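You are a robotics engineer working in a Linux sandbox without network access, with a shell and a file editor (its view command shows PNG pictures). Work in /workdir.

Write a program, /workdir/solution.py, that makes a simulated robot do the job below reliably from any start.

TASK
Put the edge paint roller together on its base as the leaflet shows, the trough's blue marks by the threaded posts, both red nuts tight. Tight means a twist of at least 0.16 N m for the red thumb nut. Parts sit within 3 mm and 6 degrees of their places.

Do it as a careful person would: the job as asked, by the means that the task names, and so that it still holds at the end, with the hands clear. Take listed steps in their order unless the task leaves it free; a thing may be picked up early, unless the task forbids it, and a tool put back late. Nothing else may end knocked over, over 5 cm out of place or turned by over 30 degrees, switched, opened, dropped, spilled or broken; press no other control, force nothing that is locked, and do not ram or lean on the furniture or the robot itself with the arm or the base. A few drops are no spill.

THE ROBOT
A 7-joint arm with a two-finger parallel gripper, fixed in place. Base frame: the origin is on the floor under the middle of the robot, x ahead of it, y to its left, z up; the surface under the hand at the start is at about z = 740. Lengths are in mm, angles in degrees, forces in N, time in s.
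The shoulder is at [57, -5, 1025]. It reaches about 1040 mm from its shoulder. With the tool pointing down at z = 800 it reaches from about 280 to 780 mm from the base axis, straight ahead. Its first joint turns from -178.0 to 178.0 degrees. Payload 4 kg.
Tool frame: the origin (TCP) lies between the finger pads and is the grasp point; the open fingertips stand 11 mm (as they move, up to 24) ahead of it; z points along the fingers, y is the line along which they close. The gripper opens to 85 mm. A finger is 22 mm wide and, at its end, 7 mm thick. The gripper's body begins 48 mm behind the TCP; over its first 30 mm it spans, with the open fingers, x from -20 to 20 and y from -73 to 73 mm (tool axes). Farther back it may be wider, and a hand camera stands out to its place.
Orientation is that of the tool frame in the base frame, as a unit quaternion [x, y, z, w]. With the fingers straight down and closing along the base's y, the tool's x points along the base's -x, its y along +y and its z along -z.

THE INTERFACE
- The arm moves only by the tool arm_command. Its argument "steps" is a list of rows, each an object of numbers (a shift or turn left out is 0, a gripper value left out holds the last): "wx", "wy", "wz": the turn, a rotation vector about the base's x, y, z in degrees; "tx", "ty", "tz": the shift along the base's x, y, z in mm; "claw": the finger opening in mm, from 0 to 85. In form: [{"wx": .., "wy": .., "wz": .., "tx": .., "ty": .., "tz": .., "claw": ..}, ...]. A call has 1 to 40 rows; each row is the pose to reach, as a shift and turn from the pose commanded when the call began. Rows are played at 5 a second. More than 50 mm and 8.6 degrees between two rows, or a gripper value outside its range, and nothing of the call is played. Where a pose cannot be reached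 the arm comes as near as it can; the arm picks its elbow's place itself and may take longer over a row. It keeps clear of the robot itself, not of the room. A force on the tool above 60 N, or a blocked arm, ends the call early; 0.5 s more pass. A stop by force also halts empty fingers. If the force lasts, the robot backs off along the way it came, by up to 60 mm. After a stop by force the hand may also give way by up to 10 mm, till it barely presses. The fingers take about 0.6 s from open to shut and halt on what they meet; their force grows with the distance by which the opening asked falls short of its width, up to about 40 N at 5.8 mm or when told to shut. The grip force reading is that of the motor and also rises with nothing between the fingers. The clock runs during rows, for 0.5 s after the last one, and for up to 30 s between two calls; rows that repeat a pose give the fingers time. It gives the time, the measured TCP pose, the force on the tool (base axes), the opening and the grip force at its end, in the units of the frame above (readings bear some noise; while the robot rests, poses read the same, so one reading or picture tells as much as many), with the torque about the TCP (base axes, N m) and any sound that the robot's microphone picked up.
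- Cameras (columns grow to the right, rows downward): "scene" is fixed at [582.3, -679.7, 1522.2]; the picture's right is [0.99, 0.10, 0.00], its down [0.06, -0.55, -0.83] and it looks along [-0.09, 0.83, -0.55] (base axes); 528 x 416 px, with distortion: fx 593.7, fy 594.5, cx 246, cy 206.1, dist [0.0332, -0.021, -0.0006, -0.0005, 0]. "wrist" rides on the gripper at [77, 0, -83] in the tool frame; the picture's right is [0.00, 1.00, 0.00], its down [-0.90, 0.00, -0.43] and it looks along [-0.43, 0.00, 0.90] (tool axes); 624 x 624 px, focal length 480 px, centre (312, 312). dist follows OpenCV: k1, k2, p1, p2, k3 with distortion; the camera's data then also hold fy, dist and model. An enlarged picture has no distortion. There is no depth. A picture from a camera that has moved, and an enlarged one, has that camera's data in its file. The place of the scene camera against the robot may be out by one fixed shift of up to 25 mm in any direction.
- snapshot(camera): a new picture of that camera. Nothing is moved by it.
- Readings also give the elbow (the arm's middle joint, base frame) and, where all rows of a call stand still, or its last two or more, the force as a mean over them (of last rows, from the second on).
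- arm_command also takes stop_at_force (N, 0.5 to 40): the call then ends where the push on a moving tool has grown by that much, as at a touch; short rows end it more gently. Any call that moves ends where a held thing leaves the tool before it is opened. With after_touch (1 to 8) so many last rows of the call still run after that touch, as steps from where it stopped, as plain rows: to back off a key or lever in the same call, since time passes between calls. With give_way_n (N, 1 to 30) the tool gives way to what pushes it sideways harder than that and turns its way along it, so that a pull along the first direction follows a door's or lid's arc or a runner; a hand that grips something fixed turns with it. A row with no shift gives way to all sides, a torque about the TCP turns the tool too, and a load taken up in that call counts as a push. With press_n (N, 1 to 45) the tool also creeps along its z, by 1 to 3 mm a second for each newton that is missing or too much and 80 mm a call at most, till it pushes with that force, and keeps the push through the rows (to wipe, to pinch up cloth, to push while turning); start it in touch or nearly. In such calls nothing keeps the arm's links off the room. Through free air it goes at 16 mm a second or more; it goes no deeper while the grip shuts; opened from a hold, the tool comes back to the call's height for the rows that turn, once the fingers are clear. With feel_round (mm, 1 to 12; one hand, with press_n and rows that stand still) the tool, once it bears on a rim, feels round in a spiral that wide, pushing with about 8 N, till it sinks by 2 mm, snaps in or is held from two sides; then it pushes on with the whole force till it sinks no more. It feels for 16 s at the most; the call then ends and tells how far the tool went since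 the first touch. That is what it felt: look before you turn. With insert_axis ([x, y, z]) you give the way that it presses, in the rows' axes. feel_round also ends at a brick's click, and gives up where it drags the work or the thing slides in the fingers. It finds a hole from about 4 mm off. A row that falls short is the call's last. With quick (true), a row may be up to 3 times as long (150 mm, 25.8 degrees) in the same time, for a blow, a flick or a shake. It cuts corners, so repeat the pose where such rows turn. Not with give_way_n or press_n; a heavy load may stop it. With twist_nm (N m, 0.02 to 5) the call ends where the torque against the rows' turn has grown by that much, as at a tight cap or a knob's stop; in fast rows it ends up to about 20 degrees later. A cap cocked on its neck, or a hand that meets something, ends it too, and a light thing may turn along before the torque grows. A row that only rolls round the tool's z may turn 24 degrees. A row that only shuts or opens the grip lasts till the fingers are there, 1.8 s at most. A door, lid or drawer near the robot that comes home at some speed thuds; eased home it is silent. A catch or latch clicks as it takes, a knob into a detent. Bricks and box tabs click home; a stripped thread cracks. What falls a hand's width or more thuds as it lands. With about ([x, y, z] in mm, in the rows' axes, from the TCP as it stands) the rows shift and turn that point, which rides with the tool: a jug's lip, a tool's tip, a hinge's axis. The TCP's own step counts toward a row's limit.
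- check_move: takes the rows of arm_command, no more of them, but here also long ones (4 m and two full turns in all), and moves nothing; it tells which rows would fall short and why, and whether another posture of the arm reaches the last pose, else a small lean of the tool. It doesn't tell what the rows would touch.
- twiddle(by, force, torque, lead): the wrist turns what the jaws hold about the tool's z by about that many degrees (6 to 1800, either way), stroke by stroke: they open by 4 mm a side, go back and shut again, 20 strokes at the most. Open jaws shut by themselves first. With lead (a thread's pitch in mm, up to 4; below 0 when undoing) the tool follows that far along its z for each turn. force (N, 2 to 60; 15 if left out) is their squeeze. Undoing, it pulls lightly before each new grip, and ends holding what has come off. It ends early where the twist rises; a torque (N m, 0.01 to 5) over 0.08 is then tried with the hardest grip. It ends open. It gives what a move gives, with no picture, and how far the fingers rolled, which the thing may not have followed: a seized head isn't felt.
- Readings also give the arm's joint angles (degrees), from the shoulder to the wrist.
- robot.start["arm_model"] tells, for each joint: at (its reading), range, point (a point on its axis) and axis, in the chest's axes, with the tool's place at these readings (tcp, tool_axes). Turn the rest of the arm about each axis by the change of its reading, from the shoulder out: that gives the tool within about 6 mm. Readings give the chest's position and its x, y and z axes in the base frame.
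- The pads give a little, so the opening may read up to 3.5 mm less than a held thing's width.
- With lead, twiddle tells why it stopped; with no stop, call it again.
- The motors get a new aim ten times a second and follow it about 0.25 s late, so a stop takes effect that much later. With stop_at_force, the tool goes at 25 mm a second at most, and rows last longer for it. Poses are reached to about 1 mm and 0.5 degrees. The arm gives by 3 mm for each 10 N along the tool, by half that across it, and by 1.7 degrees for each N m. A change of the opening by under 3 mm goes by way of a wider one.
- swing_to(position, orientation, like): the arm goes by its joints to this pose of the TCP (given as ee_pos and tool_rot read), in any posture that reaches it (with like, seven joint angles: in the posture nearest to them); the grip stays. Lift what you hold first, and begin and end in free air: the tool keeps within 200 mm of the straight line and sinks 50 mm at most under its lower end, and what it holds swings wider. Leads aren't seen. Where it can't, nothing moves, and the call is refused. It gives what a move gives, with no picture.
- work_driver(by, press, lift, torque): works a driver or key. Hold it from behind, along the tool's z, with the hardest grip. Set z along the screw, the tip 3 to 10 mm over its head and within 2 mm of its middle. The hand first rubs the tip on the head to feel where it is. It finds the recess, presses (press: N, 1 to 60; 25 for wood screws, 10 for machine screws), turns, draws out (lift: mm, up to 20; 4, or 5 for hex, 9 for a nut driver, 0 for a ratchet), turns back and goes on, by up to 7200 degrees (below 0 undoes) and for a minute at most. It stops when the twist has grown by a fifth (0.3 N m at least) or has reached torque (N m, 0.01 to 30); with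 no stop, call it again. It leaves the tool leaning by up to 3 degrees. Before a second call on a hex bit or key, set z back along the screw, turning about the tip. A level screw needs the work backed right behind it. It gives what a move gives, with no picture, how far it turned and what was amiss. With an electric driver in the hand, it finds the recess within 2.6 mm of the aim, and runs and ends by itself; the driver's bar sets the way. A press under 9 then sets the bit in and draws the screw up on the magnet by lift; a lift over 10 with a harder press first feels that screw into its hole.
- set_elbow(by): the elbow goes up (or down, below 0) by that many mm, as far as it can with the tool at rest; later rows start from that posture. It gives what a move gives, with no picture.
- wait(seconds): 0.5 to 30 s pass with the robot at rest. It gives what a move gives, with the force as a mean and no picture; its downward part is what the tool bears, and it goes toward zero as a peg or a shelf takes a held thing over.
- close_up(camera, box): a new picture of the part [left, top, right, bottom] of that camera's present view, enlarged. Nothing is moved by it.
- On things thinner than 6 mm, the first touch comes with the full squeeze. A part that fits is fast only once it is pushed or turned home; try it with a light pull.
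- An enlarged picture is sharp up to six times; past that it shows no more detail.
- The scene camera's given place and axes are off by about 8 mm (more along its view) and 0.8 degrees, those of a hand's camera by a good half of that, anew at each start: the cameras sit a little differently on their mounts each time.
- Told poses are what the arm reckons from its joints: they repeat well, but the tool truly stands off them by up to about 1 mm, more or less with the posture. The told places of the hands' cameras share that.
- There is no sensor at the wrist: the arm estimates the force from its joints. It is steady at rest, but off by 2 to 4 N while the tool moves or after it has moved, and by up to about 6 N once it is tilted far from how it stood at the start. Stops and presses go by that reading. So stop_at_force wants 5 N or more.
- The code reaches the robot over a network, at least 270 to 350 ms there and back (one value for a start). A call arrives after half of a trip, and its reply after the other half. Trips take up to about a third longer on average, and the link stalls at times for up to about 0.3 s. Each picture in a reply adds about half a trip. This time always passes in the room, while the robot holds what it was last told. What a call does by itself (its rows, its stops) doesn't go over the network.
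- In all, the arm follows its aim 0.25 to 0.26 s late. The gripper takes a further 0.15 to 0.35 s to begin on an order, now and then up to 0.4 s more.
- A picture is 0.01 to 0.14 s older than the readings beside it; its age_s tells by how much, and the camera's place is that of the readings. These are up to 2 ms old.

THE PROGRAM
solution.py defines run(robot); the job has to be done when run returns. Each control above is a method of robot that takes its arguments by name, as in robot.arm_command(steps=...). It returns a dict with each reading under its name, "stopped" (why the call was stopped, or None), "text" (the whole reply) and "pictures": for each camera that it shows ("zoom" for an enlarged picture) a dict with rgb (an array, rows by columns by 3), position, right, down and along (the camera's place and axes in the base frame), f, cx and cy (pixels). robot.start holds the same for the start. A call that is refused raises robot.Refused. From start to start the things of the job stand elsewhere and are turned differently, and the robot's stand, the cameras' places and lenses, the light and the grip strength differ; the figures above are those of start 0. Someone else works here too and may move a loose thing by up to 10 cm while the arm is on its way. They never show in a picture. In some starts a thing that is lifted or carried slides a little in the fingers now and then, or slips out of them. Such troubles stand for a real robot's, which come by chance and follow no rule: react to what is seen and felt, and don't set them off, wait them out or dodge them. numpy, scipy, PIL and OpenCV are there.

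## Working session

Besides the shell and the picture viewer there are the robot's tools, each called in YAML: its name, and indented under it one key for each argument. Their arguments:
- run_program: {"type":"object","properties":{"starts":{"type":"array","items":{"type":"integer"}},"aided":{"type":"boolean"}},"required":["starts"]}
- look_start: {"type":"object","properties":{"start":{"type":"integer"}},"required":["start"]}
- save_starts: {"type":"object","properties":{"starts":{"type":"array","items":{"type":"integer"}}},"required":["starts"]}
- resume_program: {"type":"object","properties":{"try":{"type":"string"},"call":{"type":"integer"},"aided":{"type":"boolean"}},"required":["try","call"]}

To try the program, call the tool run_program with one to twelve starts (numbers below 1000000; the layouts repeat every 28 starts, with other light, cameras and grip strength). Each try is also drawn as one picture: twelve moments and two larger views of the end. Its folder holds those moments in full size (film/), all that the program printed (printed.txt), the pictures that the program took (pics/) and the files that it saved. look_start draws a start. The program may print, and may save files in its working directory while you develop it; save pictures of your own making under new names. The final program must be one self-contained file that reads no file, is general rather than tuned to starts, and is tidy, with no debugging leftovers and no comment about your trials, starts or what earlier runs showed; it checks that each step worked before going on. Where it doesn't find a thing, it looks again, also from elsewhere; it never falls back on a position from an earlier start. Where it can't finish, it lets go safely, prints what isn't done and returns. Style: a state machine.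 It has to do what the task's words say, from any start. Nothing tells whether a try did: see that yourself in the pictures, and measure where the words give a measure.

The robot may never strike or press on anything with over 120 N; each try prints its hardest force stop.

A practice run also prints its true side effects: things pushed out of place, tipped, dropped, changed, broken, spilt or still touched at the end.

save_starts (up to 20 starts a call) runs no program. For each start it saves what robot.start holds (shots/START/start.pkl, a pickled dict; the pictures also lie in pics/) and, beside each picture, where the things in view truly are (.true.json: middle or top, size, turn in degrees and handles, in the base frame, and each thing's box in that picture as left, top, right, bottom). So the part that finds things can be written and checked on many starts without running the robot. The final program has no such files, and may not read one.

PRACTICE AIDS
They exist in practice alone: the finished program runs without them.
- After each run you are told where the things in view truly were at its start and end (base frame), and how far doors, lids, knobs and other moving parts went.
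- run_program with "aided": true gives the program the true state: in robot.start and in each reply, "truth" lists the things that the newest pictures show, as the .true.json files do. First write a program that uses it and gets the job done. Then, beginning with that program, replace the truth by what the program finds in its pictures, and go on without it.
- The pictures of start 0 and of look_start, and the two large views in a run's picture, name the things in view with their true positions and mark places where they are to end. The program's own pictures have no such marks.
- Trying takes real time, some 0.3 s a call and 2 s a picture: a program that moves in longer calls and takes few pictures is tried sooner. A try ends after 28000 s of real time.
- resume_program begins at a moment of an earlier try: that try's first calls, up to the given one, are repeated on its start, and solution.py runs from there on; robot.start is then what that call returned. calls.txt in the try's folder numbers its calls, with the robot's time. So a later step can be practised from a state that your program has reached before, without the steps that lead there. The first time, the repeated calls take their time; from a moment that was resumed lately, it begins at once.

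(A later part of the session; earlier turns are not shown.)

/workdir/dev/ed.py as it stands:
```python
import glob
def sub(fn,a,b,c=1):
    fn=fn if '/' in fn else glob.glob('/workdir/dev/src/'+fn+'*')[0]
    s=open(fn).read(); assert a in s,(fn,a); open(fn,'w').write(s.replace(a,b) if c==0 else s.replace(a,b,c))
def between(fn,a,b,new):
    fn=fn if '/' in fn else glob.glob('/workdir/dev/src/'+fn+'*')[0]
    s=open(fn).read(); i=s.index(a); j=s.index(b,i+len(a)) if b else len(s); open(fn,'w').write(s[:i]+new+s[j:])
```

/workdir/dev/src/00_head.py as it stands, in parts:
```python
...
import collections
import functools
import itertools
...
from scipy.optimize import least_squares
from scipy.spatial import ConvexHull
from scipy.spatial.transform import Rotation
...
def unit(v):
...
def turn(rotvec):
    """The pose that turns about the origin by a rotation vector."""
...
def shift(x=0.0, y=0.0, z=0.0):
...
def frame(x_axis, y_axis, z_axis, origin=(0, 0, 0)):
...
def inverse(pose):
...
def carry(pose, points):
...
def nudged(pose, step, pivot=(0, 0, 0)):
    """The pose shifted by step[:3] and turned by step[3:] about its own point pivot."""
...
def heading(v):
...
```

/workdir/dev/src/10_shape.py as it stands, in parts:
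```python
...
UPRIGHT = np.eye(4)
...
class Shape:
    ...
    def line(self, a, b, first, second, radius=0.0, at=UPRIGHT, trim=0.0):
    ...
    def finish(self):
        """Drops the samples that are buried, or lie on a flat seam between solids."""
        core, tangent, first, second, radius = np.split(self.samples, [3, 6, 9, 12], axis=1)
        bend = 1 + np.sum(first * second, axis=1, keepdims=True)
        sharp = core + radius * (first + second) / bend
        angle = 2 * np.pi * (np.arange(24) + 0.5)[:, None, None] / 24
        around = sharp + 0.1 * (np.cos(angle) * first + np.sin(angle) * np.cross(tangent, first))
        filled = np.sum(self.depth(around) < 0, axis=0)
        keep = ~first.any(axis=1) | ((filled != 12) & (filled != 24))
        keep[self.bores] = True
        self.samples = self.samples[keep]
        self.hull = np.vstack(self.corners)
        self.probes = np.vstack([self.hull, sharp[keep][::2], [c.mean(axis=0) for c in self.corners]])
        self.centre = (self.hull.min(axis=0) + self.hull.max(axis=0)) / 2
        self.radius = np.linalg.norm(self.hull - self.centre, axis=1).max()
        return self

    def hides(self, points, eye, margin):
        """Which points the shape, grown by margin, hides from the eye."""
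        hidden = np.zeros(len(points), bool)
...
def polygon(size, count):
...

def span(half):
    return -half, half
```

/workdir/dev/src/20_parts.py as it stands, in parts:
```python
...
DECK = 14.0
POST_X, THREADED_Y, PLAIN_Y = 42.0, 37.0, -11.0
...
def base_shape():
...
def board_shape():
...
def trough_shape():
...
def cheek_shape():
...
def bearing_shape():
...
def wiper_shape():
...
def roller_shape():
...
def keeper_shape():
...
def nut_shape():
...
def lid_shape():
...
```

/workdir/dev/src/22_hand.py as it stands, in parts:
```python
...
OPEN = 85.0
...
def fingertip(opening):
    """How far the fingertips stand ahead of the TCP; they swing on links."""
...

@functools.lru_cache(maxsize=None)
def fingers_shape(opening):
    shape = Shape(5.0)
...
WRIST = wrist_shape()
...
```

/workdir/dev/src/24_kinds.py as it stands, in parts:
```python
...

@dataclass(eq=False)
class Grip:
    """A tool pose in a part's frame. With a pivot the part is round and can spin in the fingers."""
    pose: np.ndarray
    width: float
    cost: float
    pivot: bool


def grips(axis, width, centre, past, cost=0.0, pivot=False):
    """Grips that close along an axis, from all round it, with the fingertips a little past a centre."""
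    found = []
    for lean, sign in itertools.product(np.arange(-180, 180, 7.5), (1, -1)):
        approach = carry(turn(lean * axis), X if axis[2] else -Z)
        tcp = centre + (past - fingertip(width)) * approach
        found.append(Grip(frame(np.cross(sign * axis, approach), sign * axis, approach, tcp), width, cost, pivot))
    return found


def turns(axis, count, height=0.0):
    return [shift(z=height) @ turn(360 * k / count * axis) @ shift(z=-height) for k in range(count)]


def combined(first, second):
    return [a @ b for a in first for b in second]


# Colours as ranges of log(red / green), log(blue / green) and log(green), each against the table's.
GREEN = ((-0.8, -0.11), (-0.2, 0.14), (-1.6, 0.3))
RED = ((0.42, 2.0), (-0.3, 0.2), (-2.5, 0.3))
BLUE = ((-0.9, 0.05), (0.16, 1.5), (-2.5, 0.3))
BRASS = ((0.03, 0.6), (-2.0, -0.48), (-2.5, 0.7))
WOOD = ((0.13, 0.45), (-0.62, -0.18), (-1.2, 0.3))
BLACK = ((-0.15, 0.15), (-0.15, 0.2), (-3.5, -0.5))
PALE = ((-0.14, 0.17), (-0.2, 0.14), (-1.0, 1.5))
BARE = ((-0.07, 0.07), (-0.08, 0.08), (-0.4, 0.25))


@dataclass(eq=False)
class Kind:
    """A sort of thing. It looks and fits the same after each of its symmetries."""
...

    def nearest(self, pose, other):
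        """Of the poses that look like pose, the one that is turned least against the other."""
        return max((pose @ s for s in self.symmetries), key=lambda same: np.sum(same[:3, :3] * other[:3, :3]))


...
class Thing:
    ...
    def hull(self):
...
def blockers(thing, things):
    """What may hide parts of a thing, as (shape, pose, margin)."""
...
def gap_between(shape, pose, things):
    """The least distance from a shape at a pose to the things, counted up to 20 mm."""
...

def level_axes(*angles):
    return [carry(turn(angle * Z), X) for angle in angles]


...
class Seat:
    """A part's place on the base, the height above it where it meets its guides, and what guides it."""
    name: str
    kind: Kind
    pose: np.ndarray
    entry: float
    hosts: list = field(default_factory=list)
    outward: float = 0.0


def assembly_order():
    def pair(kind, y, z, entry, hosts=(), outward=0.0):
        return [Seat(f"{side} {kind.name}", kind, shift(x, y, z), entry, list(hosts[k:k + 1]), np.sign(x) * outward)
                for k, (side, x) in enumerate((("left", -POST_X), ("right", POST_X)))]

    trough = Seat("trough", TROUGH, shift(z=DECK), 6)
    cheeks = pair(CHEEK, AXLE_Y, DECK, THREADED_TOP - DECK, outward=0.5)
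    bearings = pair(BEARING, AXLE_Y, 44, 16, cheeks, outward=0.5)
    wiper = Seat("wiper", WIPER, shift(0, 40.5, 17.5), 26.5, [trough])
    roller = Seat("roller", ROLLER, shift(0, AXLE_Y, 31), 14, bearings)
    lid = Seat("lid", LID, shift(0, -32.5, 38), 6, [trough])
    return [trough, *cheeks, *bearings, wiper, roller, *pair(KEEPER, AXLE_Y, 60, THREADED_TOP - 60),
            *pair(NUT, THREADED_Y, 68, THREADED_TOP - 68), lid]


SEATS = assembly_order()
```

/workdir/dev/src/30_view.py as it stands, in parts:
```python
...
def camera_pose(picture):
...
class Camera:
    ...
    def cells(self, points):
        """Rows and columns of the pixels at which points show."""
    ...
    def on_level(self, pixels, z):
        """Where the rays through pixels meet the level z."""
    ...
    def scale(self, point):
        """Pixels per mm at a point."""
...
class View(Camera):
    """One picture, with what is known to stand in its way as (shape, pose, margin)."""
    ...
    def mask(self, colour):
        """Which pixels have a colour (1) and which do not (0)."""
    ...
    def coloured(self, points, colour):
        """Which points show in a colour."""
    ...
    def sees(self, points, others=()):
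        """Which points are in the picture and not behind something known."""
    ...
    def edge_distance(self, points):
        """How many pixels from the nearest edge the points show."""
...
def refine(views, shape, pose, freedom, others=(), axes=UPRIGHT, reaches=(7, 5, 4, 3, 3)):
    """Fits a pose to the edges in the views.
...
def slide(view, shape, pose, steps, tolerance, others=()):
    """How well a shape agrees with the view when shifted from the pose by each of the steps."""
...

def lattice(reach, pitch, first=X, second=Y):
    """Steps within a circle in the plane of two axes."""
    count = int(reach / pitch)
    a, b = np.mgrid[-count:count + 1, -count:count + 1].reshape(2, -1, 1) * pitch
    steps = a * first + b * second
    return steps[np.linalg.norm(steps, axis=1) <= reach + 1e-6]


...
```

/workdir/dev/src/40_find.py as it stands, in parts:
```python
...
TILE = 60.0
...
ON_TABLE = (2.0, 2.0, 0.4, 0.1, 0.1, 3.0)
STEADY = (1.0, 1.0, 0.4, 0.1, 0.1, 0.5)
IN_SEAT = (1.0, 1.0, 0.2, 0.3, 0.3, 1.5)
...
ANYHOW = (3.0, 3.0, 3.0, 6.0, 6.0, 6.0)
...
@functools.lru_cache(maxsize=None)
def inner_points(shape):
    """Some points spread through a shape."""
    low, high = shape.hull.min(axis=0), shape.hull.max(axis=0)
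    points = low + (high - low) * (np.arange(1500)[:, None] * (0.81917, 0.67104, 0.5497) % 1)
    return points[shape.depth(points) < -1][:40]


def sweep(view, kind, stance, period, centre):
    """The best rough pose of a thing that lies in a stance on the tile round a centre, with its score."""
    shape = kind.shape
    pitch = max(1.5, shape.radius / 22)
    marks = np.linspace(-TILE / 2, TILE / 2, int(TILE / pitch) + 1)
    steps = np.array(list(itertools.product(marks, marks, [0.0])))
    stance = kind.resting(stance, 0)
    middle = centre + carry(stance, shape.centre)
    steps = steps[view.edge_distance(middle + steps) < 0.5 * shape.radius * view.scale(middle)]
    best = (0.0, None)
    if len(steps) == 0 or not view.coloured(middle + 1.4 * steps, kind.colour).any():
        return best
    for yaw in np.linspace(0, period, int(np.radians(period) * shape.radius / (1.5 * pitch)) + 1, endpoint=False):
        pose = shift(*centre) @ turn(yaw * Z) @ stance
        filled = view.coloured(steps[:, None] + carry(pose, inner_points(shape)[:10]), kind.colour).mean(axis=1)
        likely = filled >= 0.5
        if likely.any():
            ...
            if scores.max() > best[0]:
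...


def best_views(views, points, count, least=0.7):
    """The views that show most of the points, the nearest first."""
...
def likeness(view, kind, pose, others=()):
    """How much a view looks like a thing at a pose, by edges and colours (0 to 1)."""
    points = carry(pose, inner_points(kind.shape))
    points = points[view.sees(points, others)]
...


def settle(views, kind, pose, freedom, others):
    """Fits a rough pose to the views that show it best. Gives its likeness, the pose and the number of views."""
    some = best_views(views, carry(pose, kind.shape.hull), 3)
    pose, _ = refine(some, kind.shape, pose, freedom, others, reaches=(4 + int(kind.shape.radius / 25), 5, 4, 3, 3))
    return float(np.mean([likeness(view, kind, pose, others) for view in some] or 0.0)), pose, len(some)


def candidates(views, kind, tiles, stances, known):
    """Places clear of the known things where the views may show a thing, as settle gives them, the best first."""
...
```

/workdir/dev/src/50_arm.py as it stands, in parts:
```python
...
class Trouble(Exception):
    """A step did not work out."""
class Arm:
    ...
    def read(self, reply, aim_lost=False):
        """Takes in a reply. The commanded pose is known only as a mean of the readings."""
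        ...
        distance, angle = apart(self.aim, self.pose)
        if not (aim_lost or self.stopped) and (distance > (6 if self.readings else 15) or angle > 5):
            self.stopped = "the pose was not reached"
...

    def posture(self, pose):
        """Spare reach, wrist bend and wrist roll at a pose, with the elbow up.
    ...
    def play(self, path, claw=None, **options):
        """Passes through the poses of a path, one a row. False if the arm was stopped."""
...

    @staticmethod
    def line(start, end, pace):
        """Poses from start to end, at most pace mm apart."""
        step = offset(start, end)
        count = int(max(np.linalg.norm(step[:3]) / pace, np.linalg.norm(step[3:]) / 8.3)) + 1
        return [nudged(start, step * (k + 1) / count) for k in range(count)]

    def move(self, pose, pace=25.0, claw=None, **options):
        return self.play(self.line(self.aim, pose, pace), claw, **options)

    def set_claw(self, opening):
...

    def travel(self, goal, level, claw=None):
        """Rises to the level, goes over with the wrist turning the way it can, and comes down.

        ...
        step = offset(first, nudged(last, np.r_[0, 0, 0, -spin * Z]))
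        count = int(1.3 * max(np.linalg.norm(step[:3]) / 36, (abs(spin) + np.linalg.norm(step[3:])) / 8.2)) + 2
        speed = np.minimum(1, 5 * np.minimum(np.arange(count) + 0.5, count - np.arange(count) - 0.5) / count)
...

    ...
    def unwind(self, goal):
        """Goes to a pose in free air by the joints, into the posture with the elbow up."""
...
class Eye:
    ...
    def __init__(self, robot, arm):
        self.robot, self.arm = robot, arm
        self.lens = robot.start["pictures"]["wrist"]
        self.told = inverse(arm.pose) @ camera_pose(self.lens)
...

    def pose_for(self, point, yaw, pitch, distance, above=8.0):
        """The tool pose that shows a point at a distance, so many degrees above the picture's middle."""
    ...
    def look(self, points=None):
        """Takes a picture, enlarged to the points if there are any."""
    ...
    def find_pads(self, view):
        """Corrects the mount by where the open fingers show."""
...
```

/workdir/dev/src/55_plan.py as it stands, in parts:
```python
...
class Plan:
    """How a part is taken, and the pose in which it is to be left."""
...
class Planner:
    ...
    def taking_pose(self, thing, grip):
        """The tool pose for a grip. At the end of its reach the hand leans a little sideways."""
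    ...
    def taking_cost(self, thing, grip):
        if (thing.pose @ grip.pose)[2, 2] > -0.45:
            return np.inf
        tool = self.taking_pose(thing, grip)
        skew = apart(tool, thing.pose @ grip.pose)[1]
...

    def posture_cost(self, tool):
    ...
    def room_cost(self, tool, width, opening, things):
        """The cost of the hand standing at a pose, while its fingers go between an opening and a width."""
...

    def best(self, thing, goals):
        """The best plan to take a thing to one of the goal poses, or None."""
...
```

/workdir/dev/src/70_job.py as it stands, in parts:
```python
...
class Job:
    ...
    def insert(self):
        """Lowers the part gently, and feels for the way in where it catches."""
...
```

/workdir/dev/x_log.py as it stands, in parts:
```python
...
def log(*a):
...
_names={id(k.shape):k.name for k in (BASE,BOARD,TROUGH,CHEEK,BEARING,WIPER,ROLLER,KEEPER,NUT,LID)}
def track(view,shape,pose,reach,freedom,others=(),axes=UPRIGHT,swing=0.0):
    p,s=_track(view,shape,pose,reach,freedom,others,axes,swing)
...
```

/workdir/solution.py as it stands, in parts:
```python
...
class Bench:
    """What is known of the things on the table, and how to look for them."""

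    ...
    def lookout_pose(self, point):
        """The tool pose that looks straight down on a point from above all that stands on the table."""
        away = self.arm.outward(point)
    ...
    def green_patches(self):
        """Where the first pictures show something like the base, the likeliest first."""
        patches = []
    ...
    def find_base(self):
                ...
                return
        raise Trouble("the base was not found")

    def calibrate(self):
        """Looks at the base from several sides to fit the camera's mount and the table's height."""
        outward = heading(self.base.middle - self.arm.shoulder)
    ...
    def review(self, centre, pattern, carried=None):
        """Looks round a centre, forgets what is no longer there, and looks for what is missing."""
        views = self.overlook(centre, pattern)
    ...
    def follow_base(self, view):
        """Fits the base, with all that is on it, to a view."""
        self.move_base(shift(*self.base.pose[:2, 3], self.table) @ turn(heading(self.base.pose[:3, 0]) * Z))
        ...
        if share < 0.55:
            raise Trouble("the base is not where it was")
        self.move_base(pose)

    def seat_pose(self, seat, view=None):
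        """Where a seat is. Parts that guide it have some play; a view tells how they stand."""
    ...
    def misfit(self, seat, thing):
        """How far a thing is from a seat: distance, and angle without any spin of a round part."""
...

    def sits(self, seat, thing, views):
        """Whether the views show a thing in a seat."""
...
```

View /workdir/dev/o.png

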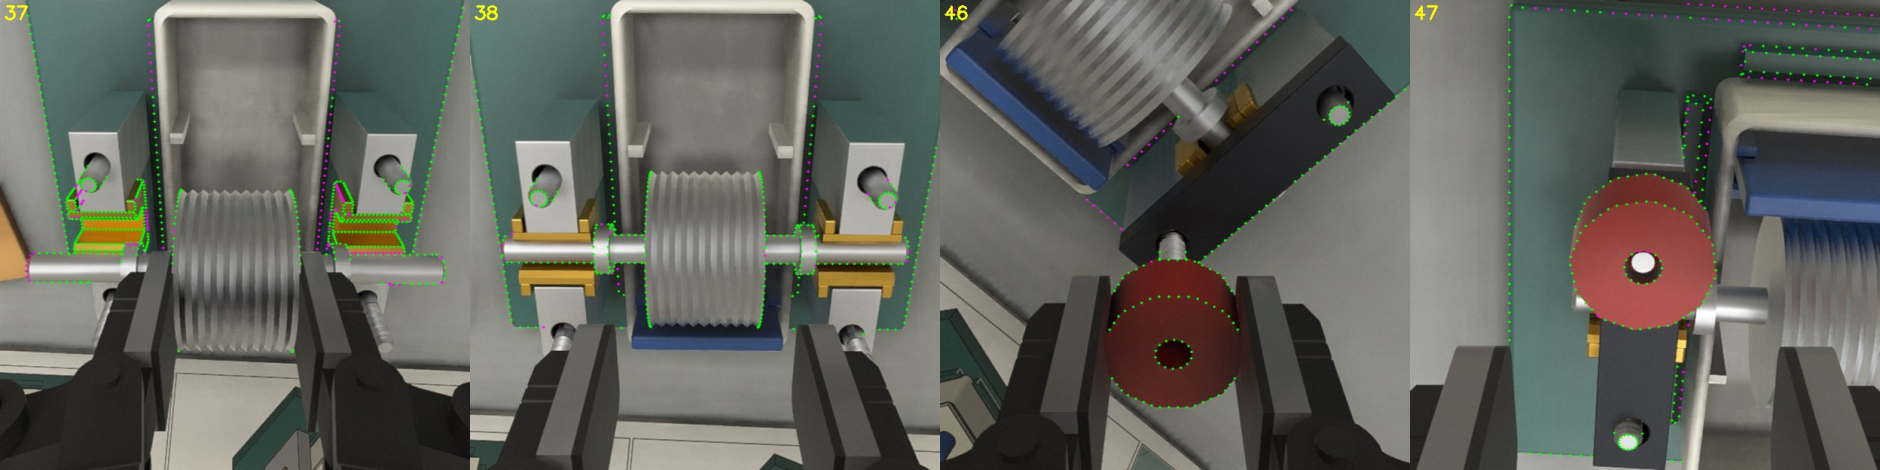

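```bash
cd /workdir; cp -r dev/src dev/src_v1; python3 - <<'EOF'
import sys; sys.path.insert(0,'dev')
from ed import *
sub('00','import functools','import contextlib\nimport functools')
sub('10','''        self.radius = np.linalg.norm(self.hull - self.centre, axis=1).max()
''','''        self.radius = np.linalg.norm(self.hull - self.centre, axis=1).max()
        cloud = self.centre + np.ptp(self.hull, axis=0) * (np.arange(3000)[:, None] * (0.81917, 0.67104, 0.5497) % 1 - 0.5)
        self.inside = cloud[self.depth(cloud) < -1][:40]
        self.mass_centre = cloud[self.depth(cloud) < 0].mean(axis=0)
''')
sub('10','''def span(half):''','''def circle(size, count):
    return np.column_stack([polygon(size, count), np.zeros(count)])


def lattice(reach, pitch, first=X, second=Y):
    """Steps within a circle in the plane of two axes."""
    count = int(reach / pitch)
    a, b = np.mgrid[-count:count + 1, -count:count + 1].reshape(2, -1, 1) * pitch
    steps = a * first + b * second
    return steps[np.linalg.norm(steps, axis=1) <= reach + 1e-6]


def span(half):''')
between('30','def lattice(','def track(','')
between('24','@dataclass(eq=False)\nclass Grip','def turns(','''@dataclass(eq=False)
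class Grip:
    """A tool pose in a part's frame. Unless the grip is square, the part may turn as the fingers close."""
    pose: np.ndarray
    width: float
    cost: float = 0.0
    square: bool = True

    @functools.cached_property
    def corners(self):
        """The corners of the hand in the part's frame."""
        return carry(self.pose, np.vstack([fingers_shape(round(self.width)).hull, WRIST.hull]))


def grip_pair(axis, approach, tip, width, cost, square=True):
    """The two grips that close along an axis with the fingertips at a point."""
    tcp = tip - fingertip(width) * approach
    return [Grip(frame(np.cross(closing, approach), closing, approach, tcp), width, cost, square)
            for closing in (axis, -axis)]


def approaches(axis, pitch):
    return [carry(turn(lean * axis), X if axis[2] else -Z) for lean in np.arange(-180, 180, pitch)]


def grips(axis, width, centre, past, cost=0.0, square=True):
    """Grips that close along an axis, from all round it, with the fingertips a little past a centre."""
    return [grip for approach in approaches(axis, 7.5)
            for grip in grip_pair(axis, approach, centre + past * approach, width, cost, square)]


def corner_grips(shape, axis):
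    """Grips on the outermost faces along an axis, down to those that catch only a corner of them."""
    low, high = np.percentile(shape.hull @ axis, (0, 100))
    first = approaches(axis, 360)[0]
    plane = shape.centre + lattice(shape.radius, 1.0, first, np.cross(axis, first))
    half = ((high - low) / 2 - 0.3) * axis
    face = plane[(shape.depth(plane + half) < 0) & (shape.depth(plane - half) < 0)]
    found = []
    for approach in approaches(axis, 15):
        side, depth = np.cross(axis, approach), face @ approach
        top = np.average(face, axis=0, weights=np.exp((depth.min() - depth) / 4))
        for bite, aside in itertools.product((4, 5.5, 7, 10, 14), (-9, -4.5, 0, 4.5, 9)):
            tip = top + aside * side + (depth.min() - 0.5 + bite - top @ approach) * approach
            behind, across = (tip - face) @ approach, np.abs((face - tip) @ side)
            touched = face[(behind > 0) & (across < np.minimum(11, 8 + behind))]
            if len(touched) >= 14:
                lever = np.linalg.norm(touched.mean(axis=0) - shape.mass_centre)
                found += grip_pair(axis, approach, tip, high - low, 4 + 200 / len(touched) + lever / 8)
    return found


def pinches(thing):
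    """Grips from straight above that take a thing however it lies."""
    shape, back = thing.kind.shape, inverse(thing.pose)[:3, :3]
    found = []
    for axis, aside, past in itertools.product(circle(1, 36)[:18] @ back.T, (-8, -4, 0, 4, 8), (0, 4)):
        down = back @ -Z
        tip = shape.mass_centre + aside * np.cross(axis, down) + past * down
        near = shape.probes - tip
        near = near[(np.abs(near @ np.cross(axis, down)) < 11) & (near @ down < 0)] @ axis
        if len(near) > 3 and 4 < np.ptp(near) < 70:
            tip = tip + (near.min() + near.max()) / 2 * axis
            found += grip_pair(axis, down, tip, np.ptp(near), 22 + abs(aside) / 2 - past, square=False)
    return found


''')
between('24','@dataclass(eq=False)\nclass Kind','    def nearest(','''@dataclass(eq=False)
class Kind:
    """A sort of thing. It looks and fits the same after each of its symmetries."""
    name: str
    shape: Shape
    colour: tuple
    symmetries: list
    grips: list = field(default_factory=list)
    flat_axes: tuple = ()
    blue_marks: list = field(default_factory=list)

    @functools.cached_property
    def all_grips(self):
        return self.grips + [grip for axis in self.flat_axes for grip in corner_grips(self.shape, axis)]

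    def resting(self, pose, level):
        """The pose, raised or lowered to stand on a level."""
        return shift(z=level - carry(pose, self.shape.hull)[:, 2].min()) @ pose

    def weight_height(self, pose):
        return carry(self.resting(pose, 0), self.shape.mass_centre)[2]

    def distinct(self, ups):
        """Poses with these directions up, leaving out those that look alike."""
        poses = []
        for up in ups:
            if all(pose[2, :3] @ same[:3, :3] @ up < 0.98 for pose in poses for same in self.symmetries):
                side = unit(np.cross(Y if abs(up[2]) > 0.99 else Z, up))
                poses.append(inverse(frame(side, np.cross(up, side), up, self.shape.centre)))
        return poses

    @functools.cached_property
    def stances(self):
        """The ways it can lie on a table, from upright to upside down."""
        poses = self.distinct([Z, *sorted(-ConvexHull(self.shape.hull).equations[:, :3], key=lambda up: -up[2])])
        return poses[:1] + [pose for pose in poses[1:] if all(
            self.weight_height(turn(push) @ pose) > self.weight_height(pose) for push in circle(14, 8))]

    @functools.cached_property
    def attitudes(self):
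        """All the ways it can lean on other things."""
        height = np.linspace(1, -1, 200)
        angle = 2.39996 * np.arange(200)
        return self.distinct(np.column_stack([*np.sqrt(1 - height ** 2) * [np.cos(angle), np.sin(angle)], height]))

    def tipped(self, stance, angle):
        """The stance tipped by an angle to each side from which it falls back."""
        return [turn(angle * axis) @ stance for axis in circle(1, 4 if angle else 1) if not angle
                or self.weight_height(turn((angle + 14) * axis) @ stance)
                > self.weight_height(turn((angle + 6) * axis) @ stance)]

    def period(self, pose):
        """The turn about the vertical after which it looks the same."""
        return 360 / sum(pose[2, :3] @ same[:3, :3] @ pose[2, :3] > 0.9999 for same in self.symmetries)

''')
between('24','def level_axes(','@dataclass(eq=False)\nclass Seat','''NUT_FLATS = circle(1, 24)[1:12:2]

BASE = Kind("base", base_shape(), GREEN, [UPRIGHT])
BOARD = Kind("parts board", board_shape(), WOOD, [UPRIGHT])
TROUGH = Kind("trough", trough_shape(), PALE, [UPRIGHT], grips(X, 52, (0, 12, 23), 6), (X, Z),
              [(x, y, 30) for x in span(21) for y in (36, 45)] + [(x, 40.5, 18) for x in span(26)])
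CHEEK = Kind("cheek", cheek_shape(), PALE, turns(Z, 2),
             grips(Y, 68, (0, 0, 36), 9) + [g for y in span(20) for g in grips(X, 14, (0, y, 39), 7, 3)], (X, Y, Z))
BEARING = Kind("bearing", bearing_shape(), BRASS, turns(Z, 2), grips(X, 21, (0, 0, 9), 6), (X, Y))
WIPER = Kind("wiper", wiper_shape(), BLUE, combined(turns(Z, 2), turns(X, 2, 21)), grips(Y, 5, (0, 0, 36), 7), (X, Y, Z))
ROLLER = Kind("roller", roller_shape(), PALE, combined(turns(Z, 2), turns(X, 48, 22)), grips(X, 30, (0, 0, 22), -6))
KEEPER = Kind("keeper", keeper_shape(), BLACK, combined(turns(Z, 2), turns(X, 2, 3.95)),
              grips(Y, 68, (0, 0, 3.95), 2.5) + grips(X, 16, (0, 0, 3.95), 2.5, 2), (X, Y, Z))
NUT = Kind("nut", nut_shape(), RED, turns(Z, 12),
           [g for axis in NUT_FLATS for g in grips(axis, 25.2, (0, 0, 9), 5.5)], NUT_FLATS)
LID = Kind("lid", lid_shape(), PALE, turns(Z, 2),
           [g for axis in circle(1, 12)[:6] for g in grips(axis, 14, (0, 0, 17), 6, 2 * axis[1], square=False)],
           (X, Y), list(circle(3, 4) + 24 * Z))

PARTS = (TROUGH, LID, NUT, BEARING, WIPER, KEEPER, ROLLER, CHEEK)
SHELVES = {BASE: (DECK,), BOARD: (6, 14), TROUGH: (3, 30), CHEEK: (46,)}
SPIN_AXES = {ROLLER: X, NUT: Z}


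''')
sub('24','''    outward: float = 0.0
''','')
between('24','    def pair(','    trough =','''    def pair(kind, y, z, entry, hosts=()):
        return [Seat(f"{side} {kind.name}", kind, shift(x, y, z), entry, list(hosts[k:k + 1]))
                for k, (side, x) in enumerate((("left", -POST_X), ("right", POST_X)))]

''')
sub('24',', outward=0.5','',0)
# finder
between('40','@functools.lru_cache(maxsize=None)\ndef inner_points','def sweep','')
sub('40','def sweep(view, kind, stance, period, centre):','def sweep(view, kind, stance, centre):')
sub('40','''    shape = kind.shape
    pitch = max(1.5''','''    shape, period = kind.shape, kind.period(stance)
    pitch = max(1.5''')
sub('40','inner_points(shape)','shape.inside'); sub('40','inner_points(kind.shape)','kind.shape.inside')
between('40','def candidates(',None,'''def at_best_depth(views, first, shape, pose):
    """Moves a pose along the first view's line of sight to where all views agree with it best."""
    steps = np.arange(-6, 24, 1.5)[:, None] * unit(first.camera[:3, 3] - carry(pose, shape.centre))
    views = best_views(views, carry(pose, shape.hull), 3) or [first]
    scores = np.mean([slide(view, shape, pose, steps, 1.5) for view in views], axis=0)
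    return scores.max(), shift(*steps[scores.argmax()]) @ pose, first


def candidates(views, kind, tiles, stances, known):
    """Places clear of the known things where the views may show a thing, as settle gives them, the best first."""
    def ranked(guesses):
        return sorted((guess for guess in guesses if guess[0] > 0.2), key=lambda guess: -guess[0])

    leaning = stances is kind.attitudes
    around = circle(TILE / 2 + 0.7 * kind.shape.radius, 12)
    rough = ranked((*sweep(view, kind, stance, centre), view) for centre in tiles
                   for view in best_views(views, centre + np.vstack([around, around / 2]), 1, 0.5) for stance in stances)
    if leaning:
        rough = ranked(at_best_depth(views, view, kind.shape, pose) for _, pose, view in rough[:300])
    clear = (pose for _, pose, _ in rough if gap_between(kind.shape, pose, known) > -3.5 - 2 * leaning)
    found = []
    for pose in itertools.islice(clear, min(40, 12 + 6 * len(stances))):
        others = blockers(Thing(kind, pose), known)
        for angle in (0, 180) if len(kind.symmetries) == 1 else (0,):
            turned = nudged(pose, np.r_[0, 0, 0, angle * pose[:3, 2]], kind.shape.centre)
            found.append(settle(views, kind, turned, ANYHOW if leaning else ON_TABLE, others))
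    return ranked(fit for fit in found if gap_between(kind.shape, fit[1], known) > -2)


''')
sub('40','''    pose, _ = refine(some, kind.shape, pose, freedom, others, reaches=(4 + int(kind.shape.radius / 25), 5, 4, 3, 3))
    return float(np.mean([likeness(view, kind, pose, others) for view in some] or 0.0)), pose, len(some)''','''    if not some:
        return 0.0, pose, 0
    reach = int(3 + some[0].scale(pose[:3, 3]) * (1 + kind.shape.radius / 30))
    pose, _ = refine(some, kind.shape, pose, freedom, others, reaches=(reach, max(5, reach * 2 // 3), 5, 4, 3, 3))
    return float(np.mean([likeness(view, kind, pose, others) for view in some])), pose, len(some)''')
# arm
sub('50','''    def travel(self''','''    def relax(self):
        """Takes the strain off the tool after it has pressed on something."""
        for _ in range(4):
            if np.linalg.norm(self.force) > 4:
                self.play([shift(*0.45 * self.force) @ self.aim])
                self.aim, self.readings = self.pose, 0

    def travel(self''')
between('50','        count = int(1.3 * max','            away =','''        moving, spinning = (int(1.3 * rows) + 2 for rows in (
            np.linalg.norm(step[:3]) / 36, (abs(spin) + np.linalg.norm(step[3:])) / 8.2))
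        count = max(moving, spinning)
        path = self.line(self.aim, first, 20)
        for way, share in zip(np.r_[np.zeros(count - moving), self.ramp(moving)], self.ramp(count)):
            pose = nudged(nudged(first, step * np.repeat((way, share), 3)), np.r_[0, 0, 0, spin * share * Z])
''')
sub('50','''    def move(self''','''    @staticmethod
    def ramp(count):
        """Shares of a way, row by row, with a gentle start and end."""
        speed = np.minimum(1, 5 * np.minimum(np.arange(count) + 0.5, count - np.arange(count) - 0.5) / count)
        return np.cumsum(speed) / speed.sum()

    def move(self''')
sub('50','Rises to the level, goes over with the wrist turning the way it can, and comes down.','Rises to the level, turns the wrist the way it can, goes over and comes down.')
sub('50','(distance > (6 if self.readings else 15) or angle > 5)','(distance > (6 if self.readings > 1 else 15) or angle > 5)')
# planner
sub('55','''        if (thing.pose @ grip.pose)[2, 2] > -0.45:
            return np.inf
''','')
between('55','    def best(',None,'''    def others(self, thing):
        return [t for t in self.bench.things if t is not thing]

    def placing_cost(self, thing, grip, goal):
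        tool = goal @ grip.pose
        cost = 2 * self.posture_cost(tool)
        return cost if cost == np.inf else cost + self.room_cost(tool, grip.width, grip.width + self.RELEASE, self.others(thing))

    def from_above(self, pose, grips):
        """Those grips on a thing at a pose in which the hand points down and stays above the table."""
        return [grip for grip in grips if pose[2] @ grip.pose[:, 2] < -0.45
                and (grip.corners @ pose[2, :3]).min() + pose[2, 3] > self.bench.table + 0.9]

    def best(self, thing, goals, grips):
        """The best plan to take a thing to one of the goal poses, or None."""
        @functools.lru_cache(maxsize=None)
        def room_to_take(grip):
            tool = self.taking_pose(thing, grip)
            return min((penalty + self.room_cost(tool, grip.width, grip.width + spare, self.others(thing)), grip.width + spare)
                       for spare, penalty in ((16, 0.0), (10, 0.5), (6, 2.0), (3, 6.0)))

        def rough_cost(grip, goal):
            tool = goal @ grip.pose
            return taking[grip] + 2 * self.posture_cost(tool) + abs(self.arm.posture(tool)[2] - rolls[grip]) / 150

        taking = {grip: self.taking_cost(thing, grip) for grip in self.from_above(thing.pose, grips)}
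        rolls = {grip: self.arm.posture(thing.pose @ grip.pose)[2] for grip, cost in taking.items() if cost < np.inf}
        options = [(rough_cost(grip, goal), grip, goal) for goal in goals for grip in self.from_above(goal, rolls)]
        best = Plan(None, OPEN, None, np.inf)
        for cost, grip, goal in sorted(options, key=lambda option: option[0]):
            if cost + 1.5 >= best.cost:
                break
            room, opening = room_to_take(grip)
            if cost + room + 0.7 < best.cost:
                cost += room + self.room_cost(goal @ grip.pose, grip.width, grip.width + self.RELEASE, self.others(thing))
                if cost < best.cost:
                    best = Plan(grip, opening, goal, cost)
        return best if best.grip else None


''')
EOF
cat > dev/src/60_bench.py <<'EOF'
# ---------------------------------------------------------------- the bench

class Bench:
    """What is known of the things on the table, and how to look for them."""

    ROUGH_TABLE = 740.0
    LOOKOUT = 410.0

    # Places to look from, as steps outward and to the left.
    CLOSE = ((-40, 0), (-10, -140), (-150, 20), (-10, 140))
    NEARBY = ((10, -90), (-120, 0), (10, 90))
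    ALL_ROUND = ((40, -200), (40, 0), (40, 200), (-120, 200), (-120, 0), (-120, -200))
    FAR_ROUND = ((-40, -340), (130, -300), (130, -100), (130, 100), (130, 300), (-40, 360),
                 (-200, 300), (-40, 110), (-200, 100), (-200, -100), (-40, -110), (-200, -300))

    def __init__(self, robot, arm, eye):
        self.robot, self.arm, self.eye = robot, arm, eye
        self.table = self.ROUGH_TABLE
        self.base = None
        self.things = []
        self.fitted = {}
        self.ground = self.bare = None

    def loose(self, *kinds):
        return [t for t in self.things if t.kind in kinds and t not in self.fitted.values()]

    def missing(self, kind):
        return max(1, sum(seat.kind is kind for seat in SEATS)) - sum(t.kind is kind for t in self.things)

    def forget(self, thing):
        self.things = [t for t in self.things if t is not thing]
        self.fitted = {seat: t for seat, t in self.fitted.items() if t is not thing}

    # Looking

    def lookout_pose(self, point):
        """The tool pose that looks straight down on a point from above all that stands on the table."""
        away = self.arm.outward(point)
        point = np.r_[self.arm.shoulder[:2], self.table] + unit(away) * np.clip(np.linalg.norm(away), 330, 780)
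        return self.eye.pose_for(point, heading(away) + 180, 25, self.LOOKOUT, 0)

    def overlook(self, centre, pattern, points=None):
        """Views from a pattern of places round a centre, enlarged to the points if there are any."""
        outward = turn(heading(self.arm.outward(centre)) * Z)
        views = []
        for step in pattern:
            self.arm.travel(self.lookout_pose(centre + carry(outward, (*step, 0))), self.table + 150)
            views.append(self.eye.look(points))
        return views

    def tiles(self, middles, kind):
        """Tiles to search, on the table and on what a part can lie on."""
        flat = middles * (1, 1, 0) + self.table * Z
        tiles = [flat]
        for thing in self.things if kind in PARTS else ():
            local, shape = carry(inverse(thing.pose), flat), thing.kind.shape
            over = np.all(np.abs(local[:, :2]) < shape.hull.max(axis=0)[:2] + TILE / 2, axis=1)
            tiles += [flat[over] + (thing.pose[2, 3] + z - self.table) * Z for z in SHELVES.get(thing.kind, ())]
        return np.vstack(tiles)

    def make_out(self, kind, views, middle, known):
        """The pose of a thing that lies near a point in enlarged views, or None."""
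        tiles = self.tiles(middle + circle(TILE / np.sqrt(2), 8)[1::2], kind)
        best, found = 0.62, None
        for stances in (kind.stances, kind.attitudes) if kind in PARTS else (kind.stances[:1],):
            for score, pose, _ in candidates(views, kind, tiles, stances, known) if best < 0.92 else ():
                if score > best and carry(pose, kind.shape.hull)[:, 2].min() > self.table - 1.5:
                    best, found = score + 0.08, pose
        return found

    def find(self, kind, views, tiles, stances, known, trusting=True):
        """Yields the things of a kind that the views show. A doubtful find gets a closer look."""
        known, tried = list(known), []
        for score, pose, count in candidates(views, kind, tiles, stances, known):
            middle = carry(pose, kind.shape.centre)
            if score < 0.5 or len(tried) >= 2 + self.missing(kind):
                return
            if gap_between(kind.shape, pose, known) < -2 or any(np.linalg.norm(middle - old) < 30 for old in tried):
                continue
            if score < 0.78 or count < 2 or not trusting:
                tried.append(middle)
                close = self.overlook(middle, self.CLOSE, middle + circle(kind.shape.radius + 40, 8))
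                pose = self.make_out(kind, close, middle, known)
            if pose is not None:
                known.append(Thing(kind, pose))
                yield known[-1]

    def green_patches(self):
        """Where the first pictures show something like the base, the likeliest first."""
        patches = []
        for picture in self.robot.start["pictures"].values():
            view = View(picture, camera_pose(picture))
            green = cv2.morphologyEx(view.mask(GREEN), cv2.MORPH_OPEN, np.ones((3, 3), np.uint8))
            for outline in cv2.findContours(green, cv2.RETR_EXTERNAL, cv2.CHAIN_APPROX_NONE)[0]:
                points = view.on_level(outline[:, 0], self.table + DECK)
                area, middle = cv2.contourArea(points[:, :2].astype(np.float32)), points.mean(axis=0)
                if area > 3000 and 250 < np.linalg.norm(self.arm.outward(middle)) < 780:
                    patches.append((abs(np.log(area / 21000)), middle))
        return [middle for _, middle in sorted(patches, key=lambda patch: patch[0])[:4]]

    def find_base(self):
        ahead = 600 * unit(self.arm.outward(np.array(self.robot.start["ee_pos"])))
        places = self.green_patches() + [carry(turn(angle * Z), ahead) for angle in (0, 25, -25, 50)]
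        self.arm.unwind(self.lookout_pose(places[0]))
        self.arm.set_claw(OPEN)
        self.eye.find_pads(self.eye.look())
        for place in places:
            views = self.overlook(place, self.NEARBY)
            tiles = self.tiles(place + lattice(220, TILE), BASE)
            self.base = next(self.find(BASE, views, tiles, BASE.stances[:1], []), None)
            if self.base:
                self.things = [self.base]
                ring = carry(self.base.pose, circle(115, 200))
                self.eye.white = np.median(np.vstack([v.rgb[v.cells(ring[v.sees(ring)])] for v in views]), axis=0)
                return
        raise Trouble("the base was not found")

    def calibrate(self):
        """Looks at the base from several sides to fit the camera's mount and the table's height."""
        outward = heading(self.arm.outward(self.base.middle))
        wide, close = [self.eye.look()], []
        for yaw, pitch, distance in ((-150, 25, 300), (-100, 10, 250), (-40, -10, 270), (-260, 10, 250), (-320, -10, 270)):
            self.arm.travel(self.eye.pose_for(self.base.middle, outward + yaw, pitch, distance), self.table + 150)
            close.append(self.eye.look(self.base.hull))
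        wide.append(self.eye.look())
        self.base.pose = self.eye.calibrate(wide, close, BASE.shape, self.base.pose)
        self.table = self.base.pose[2, 3]
        self.ground = self.base.pose[:3, 3] + lattice(440, 6)
        self.bare = np.zeros(len(self.ground), bool)

    def review(self, centre, pattern, trusting=False):
        """Looks round a centre, forgets what is no longer there, and looks for what is missing."""
        views = self.overlook(centre, pattern)
        for view in views:
            self.bare |= view.sees(self.ground) & view.coloured(self.ground, BARE) & (view.edge_distance(self.ground) > 4)
        for thing in self.loose(BASE, BOARD, *PARTS):
            score, pose, count = settle(views, thing.kind, thing.pose, ON_TABLE, blockers(thing, self.things))
            if count and thing is self.base:
                if score < 0.6:
                    tiles = self.tiles(thing.middle + lattice(150, TILE), BASE)
                    pose = next(self.find(BASE, views, tiles, BASE.stances[:1], []), thing).pose
                self.move_base(pose)
            elif count and score < 0.55:
                self.forget(thing)
            elif count > 1:
                thing.pose = pose
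        radius = np.linalg.norm(pattern, axis=1).max() + (60 if pattern is self.NEARBY else 220)
        wanted = [(BOARD, BOARD.stances[:1], radius + 90)] + [(kind, kind.stances[:1], radius) for kind in PARTS]
        wanted += [(kind, kind.stances[1:], radius) for kind in PARTS] + [(kind, kind.attitudes, 125) for kind in PARTS]
        for kind, stances, reach in wanted:
            known = [self.base] if kind is BOARD else self.things
            finds = self.find(kind, views, self.tiles(centre + lattice(reach, TILE), kind), stances, known, trusting)
            self.things += itertools.islice(finds, self.missing(kind))

    def free_spots(self, part):
        """Bare places on the table with room for a part and the fingers, the handiest first."""
        room = KDTree(self.ground[~self.bare]).query(self.ground)[0]
        for thing in self.things:
            if thing is not part:
                room = np.minimum(room, KDTree(carry(thing.pose, thing.kind.shape.probes)[:, :2]).query(self.ground[:, :2])[0])
        reach = np.linalg.norm(self.arm.outward(self.ground), axis=1)
        worth = np.minimum(room - part.kind.shape.radius, 50) - 0.15 * np.abs(reach - 500)
        worth -= 0.05 * np.linalg.norm(self.ground - self.base.middle, axis=1)
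        spots = []
        for k in np.argsort(-worth):
            if room[k] > part.kind.shape.radius and all(np.linalg.norm(self.ground[k] - spot) > 50 for spot in spots):
                spots.append(self.ground[k])
                if len(spots) == 3:
                    break
        return spots

    # The assembly

    def move_base(self, pose):
        change = pose @ inverse(self.base.pose)
        self.base.pose = pose
        for thing in self.fitted.values():
            thing.pose = change @ thing.pose

    def follow_base(self, view):
        """Fits the base, with all that is on it, to a view."""
        self.move_base(shift(*self.base.pose[:2, 3], self.table) @ turn(heading(self.base.pose[:3, 0]) * Z))
        pose, share = track(view, BASE.shape, self.base.pose, 4, STEADY, blockers(self.base, self.things))
        if share < 0.48:
            raise Trouble("the base is not where it was")
        self.move_base(pose)

EOF
python3 - <<'EOF'
import sys; sys.path.insert(0,'dev')
from ed import *
s=open('dev/src_v1/60_bench.py').read()
open('dev/src/60_bench.py','a').write(s[s.index('    def seat_pose'):s.index('    def sits')]+'''    def in_seat(self, seat, thing):
        distance, angle = self.misfit(seat, thing)
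        return distance < 2.8 and angle < 5.5

    def shows(self, views, thing):
        """Whether the views show a thing about where it is thought to be. Its pose is fitted to them."""
        shape, others = thing.kind.shape, blockers(thing, self.things)
        pose, share = refine(views, shape, thing.pose, IN_SEAT, others)
        if share < 0.75:
            start, _ = track(views[0], shape, thing.pose, 4, IN_SEAT, others, swing=15 * (thing.kind is NUT))
            for freedom in (IN_SEAT, ANYHOW):
                fit = refine(views, shape, start, freedom, others)
                pose, share = fit if fit[1] > share + 0.1 else (pose, share)
        thing.pose = pose
        return share > 0.5


''')
sub('00','import ConvexHull','import ConvexHull, KDTree')
EOF
cat > dev/t_st.py <<'EOF'
from data import *
for k in PARTS:
    t=time.time(); n=len(k.all_grips)
    print(k.name,k.shape.mass_centre,'att',len(k.attitudes),'grips',len(k.grips),n,'%.1fs'%(time.time()-t))
    for s in k.stances: print('    ',s[2,:3],k.period(s),[len(k.tipped(s,a)) for a in (0,15,30,45)])
EOF
cd dev; python3 t_st.py
```

```text
trough [ 0.06  1.66 10.71] att 198 grips 96 2368 0.2s
     [0. 0. 1.] 360.0 [1, 4, 4, 4]
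     [ 1. -0. -0.] 360.0 [1, 3, 2, 2]
     [-1.  0.  0.] 360.0 [1, 3, 2, 2]
     [-0.  1. -0.] 360.0 [1, 0, 0, 0]
     [-0. -1. -0.] 360.0 [1, 1, 0, 0]
     [ 0.  0. -1.] 360.0 [1, 4, 4, 2]
lid [-0.33  0.05  6.42] att 98 grips 576 2546 0.1s
     [0. 0. 1.] 180.0 [1, 4, 4, 4]
     [-0.    0.75 -0.66] 360.0 [1, 4, 2, 3]
     [-0.62 -0.   -0.79] 360.0 [1, 3, 4, 1]
     [ 0. -0. -1.] 180.0 [1, 0, 2, 4]
nut [-0.06 -0.09  8.63] att 23 grips 576 7536 0.3s
     [0. 0. 1.] 30.0 [1, 4, 4, 4]
     [ 0.71  0.71 -0.  ] 360.0 [1, 1, 2, 0]
     [-0.  0. -1.] 30.0 [1, 4, 4, 4]
bearing [0.01 0.07 6.3 ] att 98 grips 96 2268 0.1s
     [0. 0. 1.] 180.0 [1, 4, 4, 4]
     [0. 1. 0.] 360.0 [1, 4, 2, 0]
     [ 1. -0. -0.] 360.0 [1, 4, 3, 0]
     [ 0.   -0.01 -1.  ] 360.0 [1, 4, 4, 0]
wiper [-0.02 -0.   21.  ] att 49 grips 96 3424 0.2s
     [0. 0. 1.] 180.0 [1, 2, 2, 0]
     [-0.  1. -0.] 180.0 [1, 4, 4, 4]
keeper [-0.01 -0.05  3.95] att 49 grips 192 3616 0.2s
     [0. 0. 1.] 180.0 [1, 4, 4, 4]
     [ 1. -0. -0.] 180.0 [1, 4, 2, 2]
roller [ 0.1  -0.37 22.11] att 6 grips 96 96 0.1s
     [0. 0. 1.] 180.0 [1, 4, 2, 4]
cheek [ 0.01 -0.04 21.52] att 98 grips 288 3666 0.2s
     [0. 0. 1.] 180.0 [1, 2, 2, 2]
     [ 0.  1. -0.] 360.0 [1, 2, 0, 0]
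     [ 1. -0. -0.] 360.0 [1, 4, 4, 4]
     [ 0.  0. -1.] 180.0 [1, 2, 2, 0]
```

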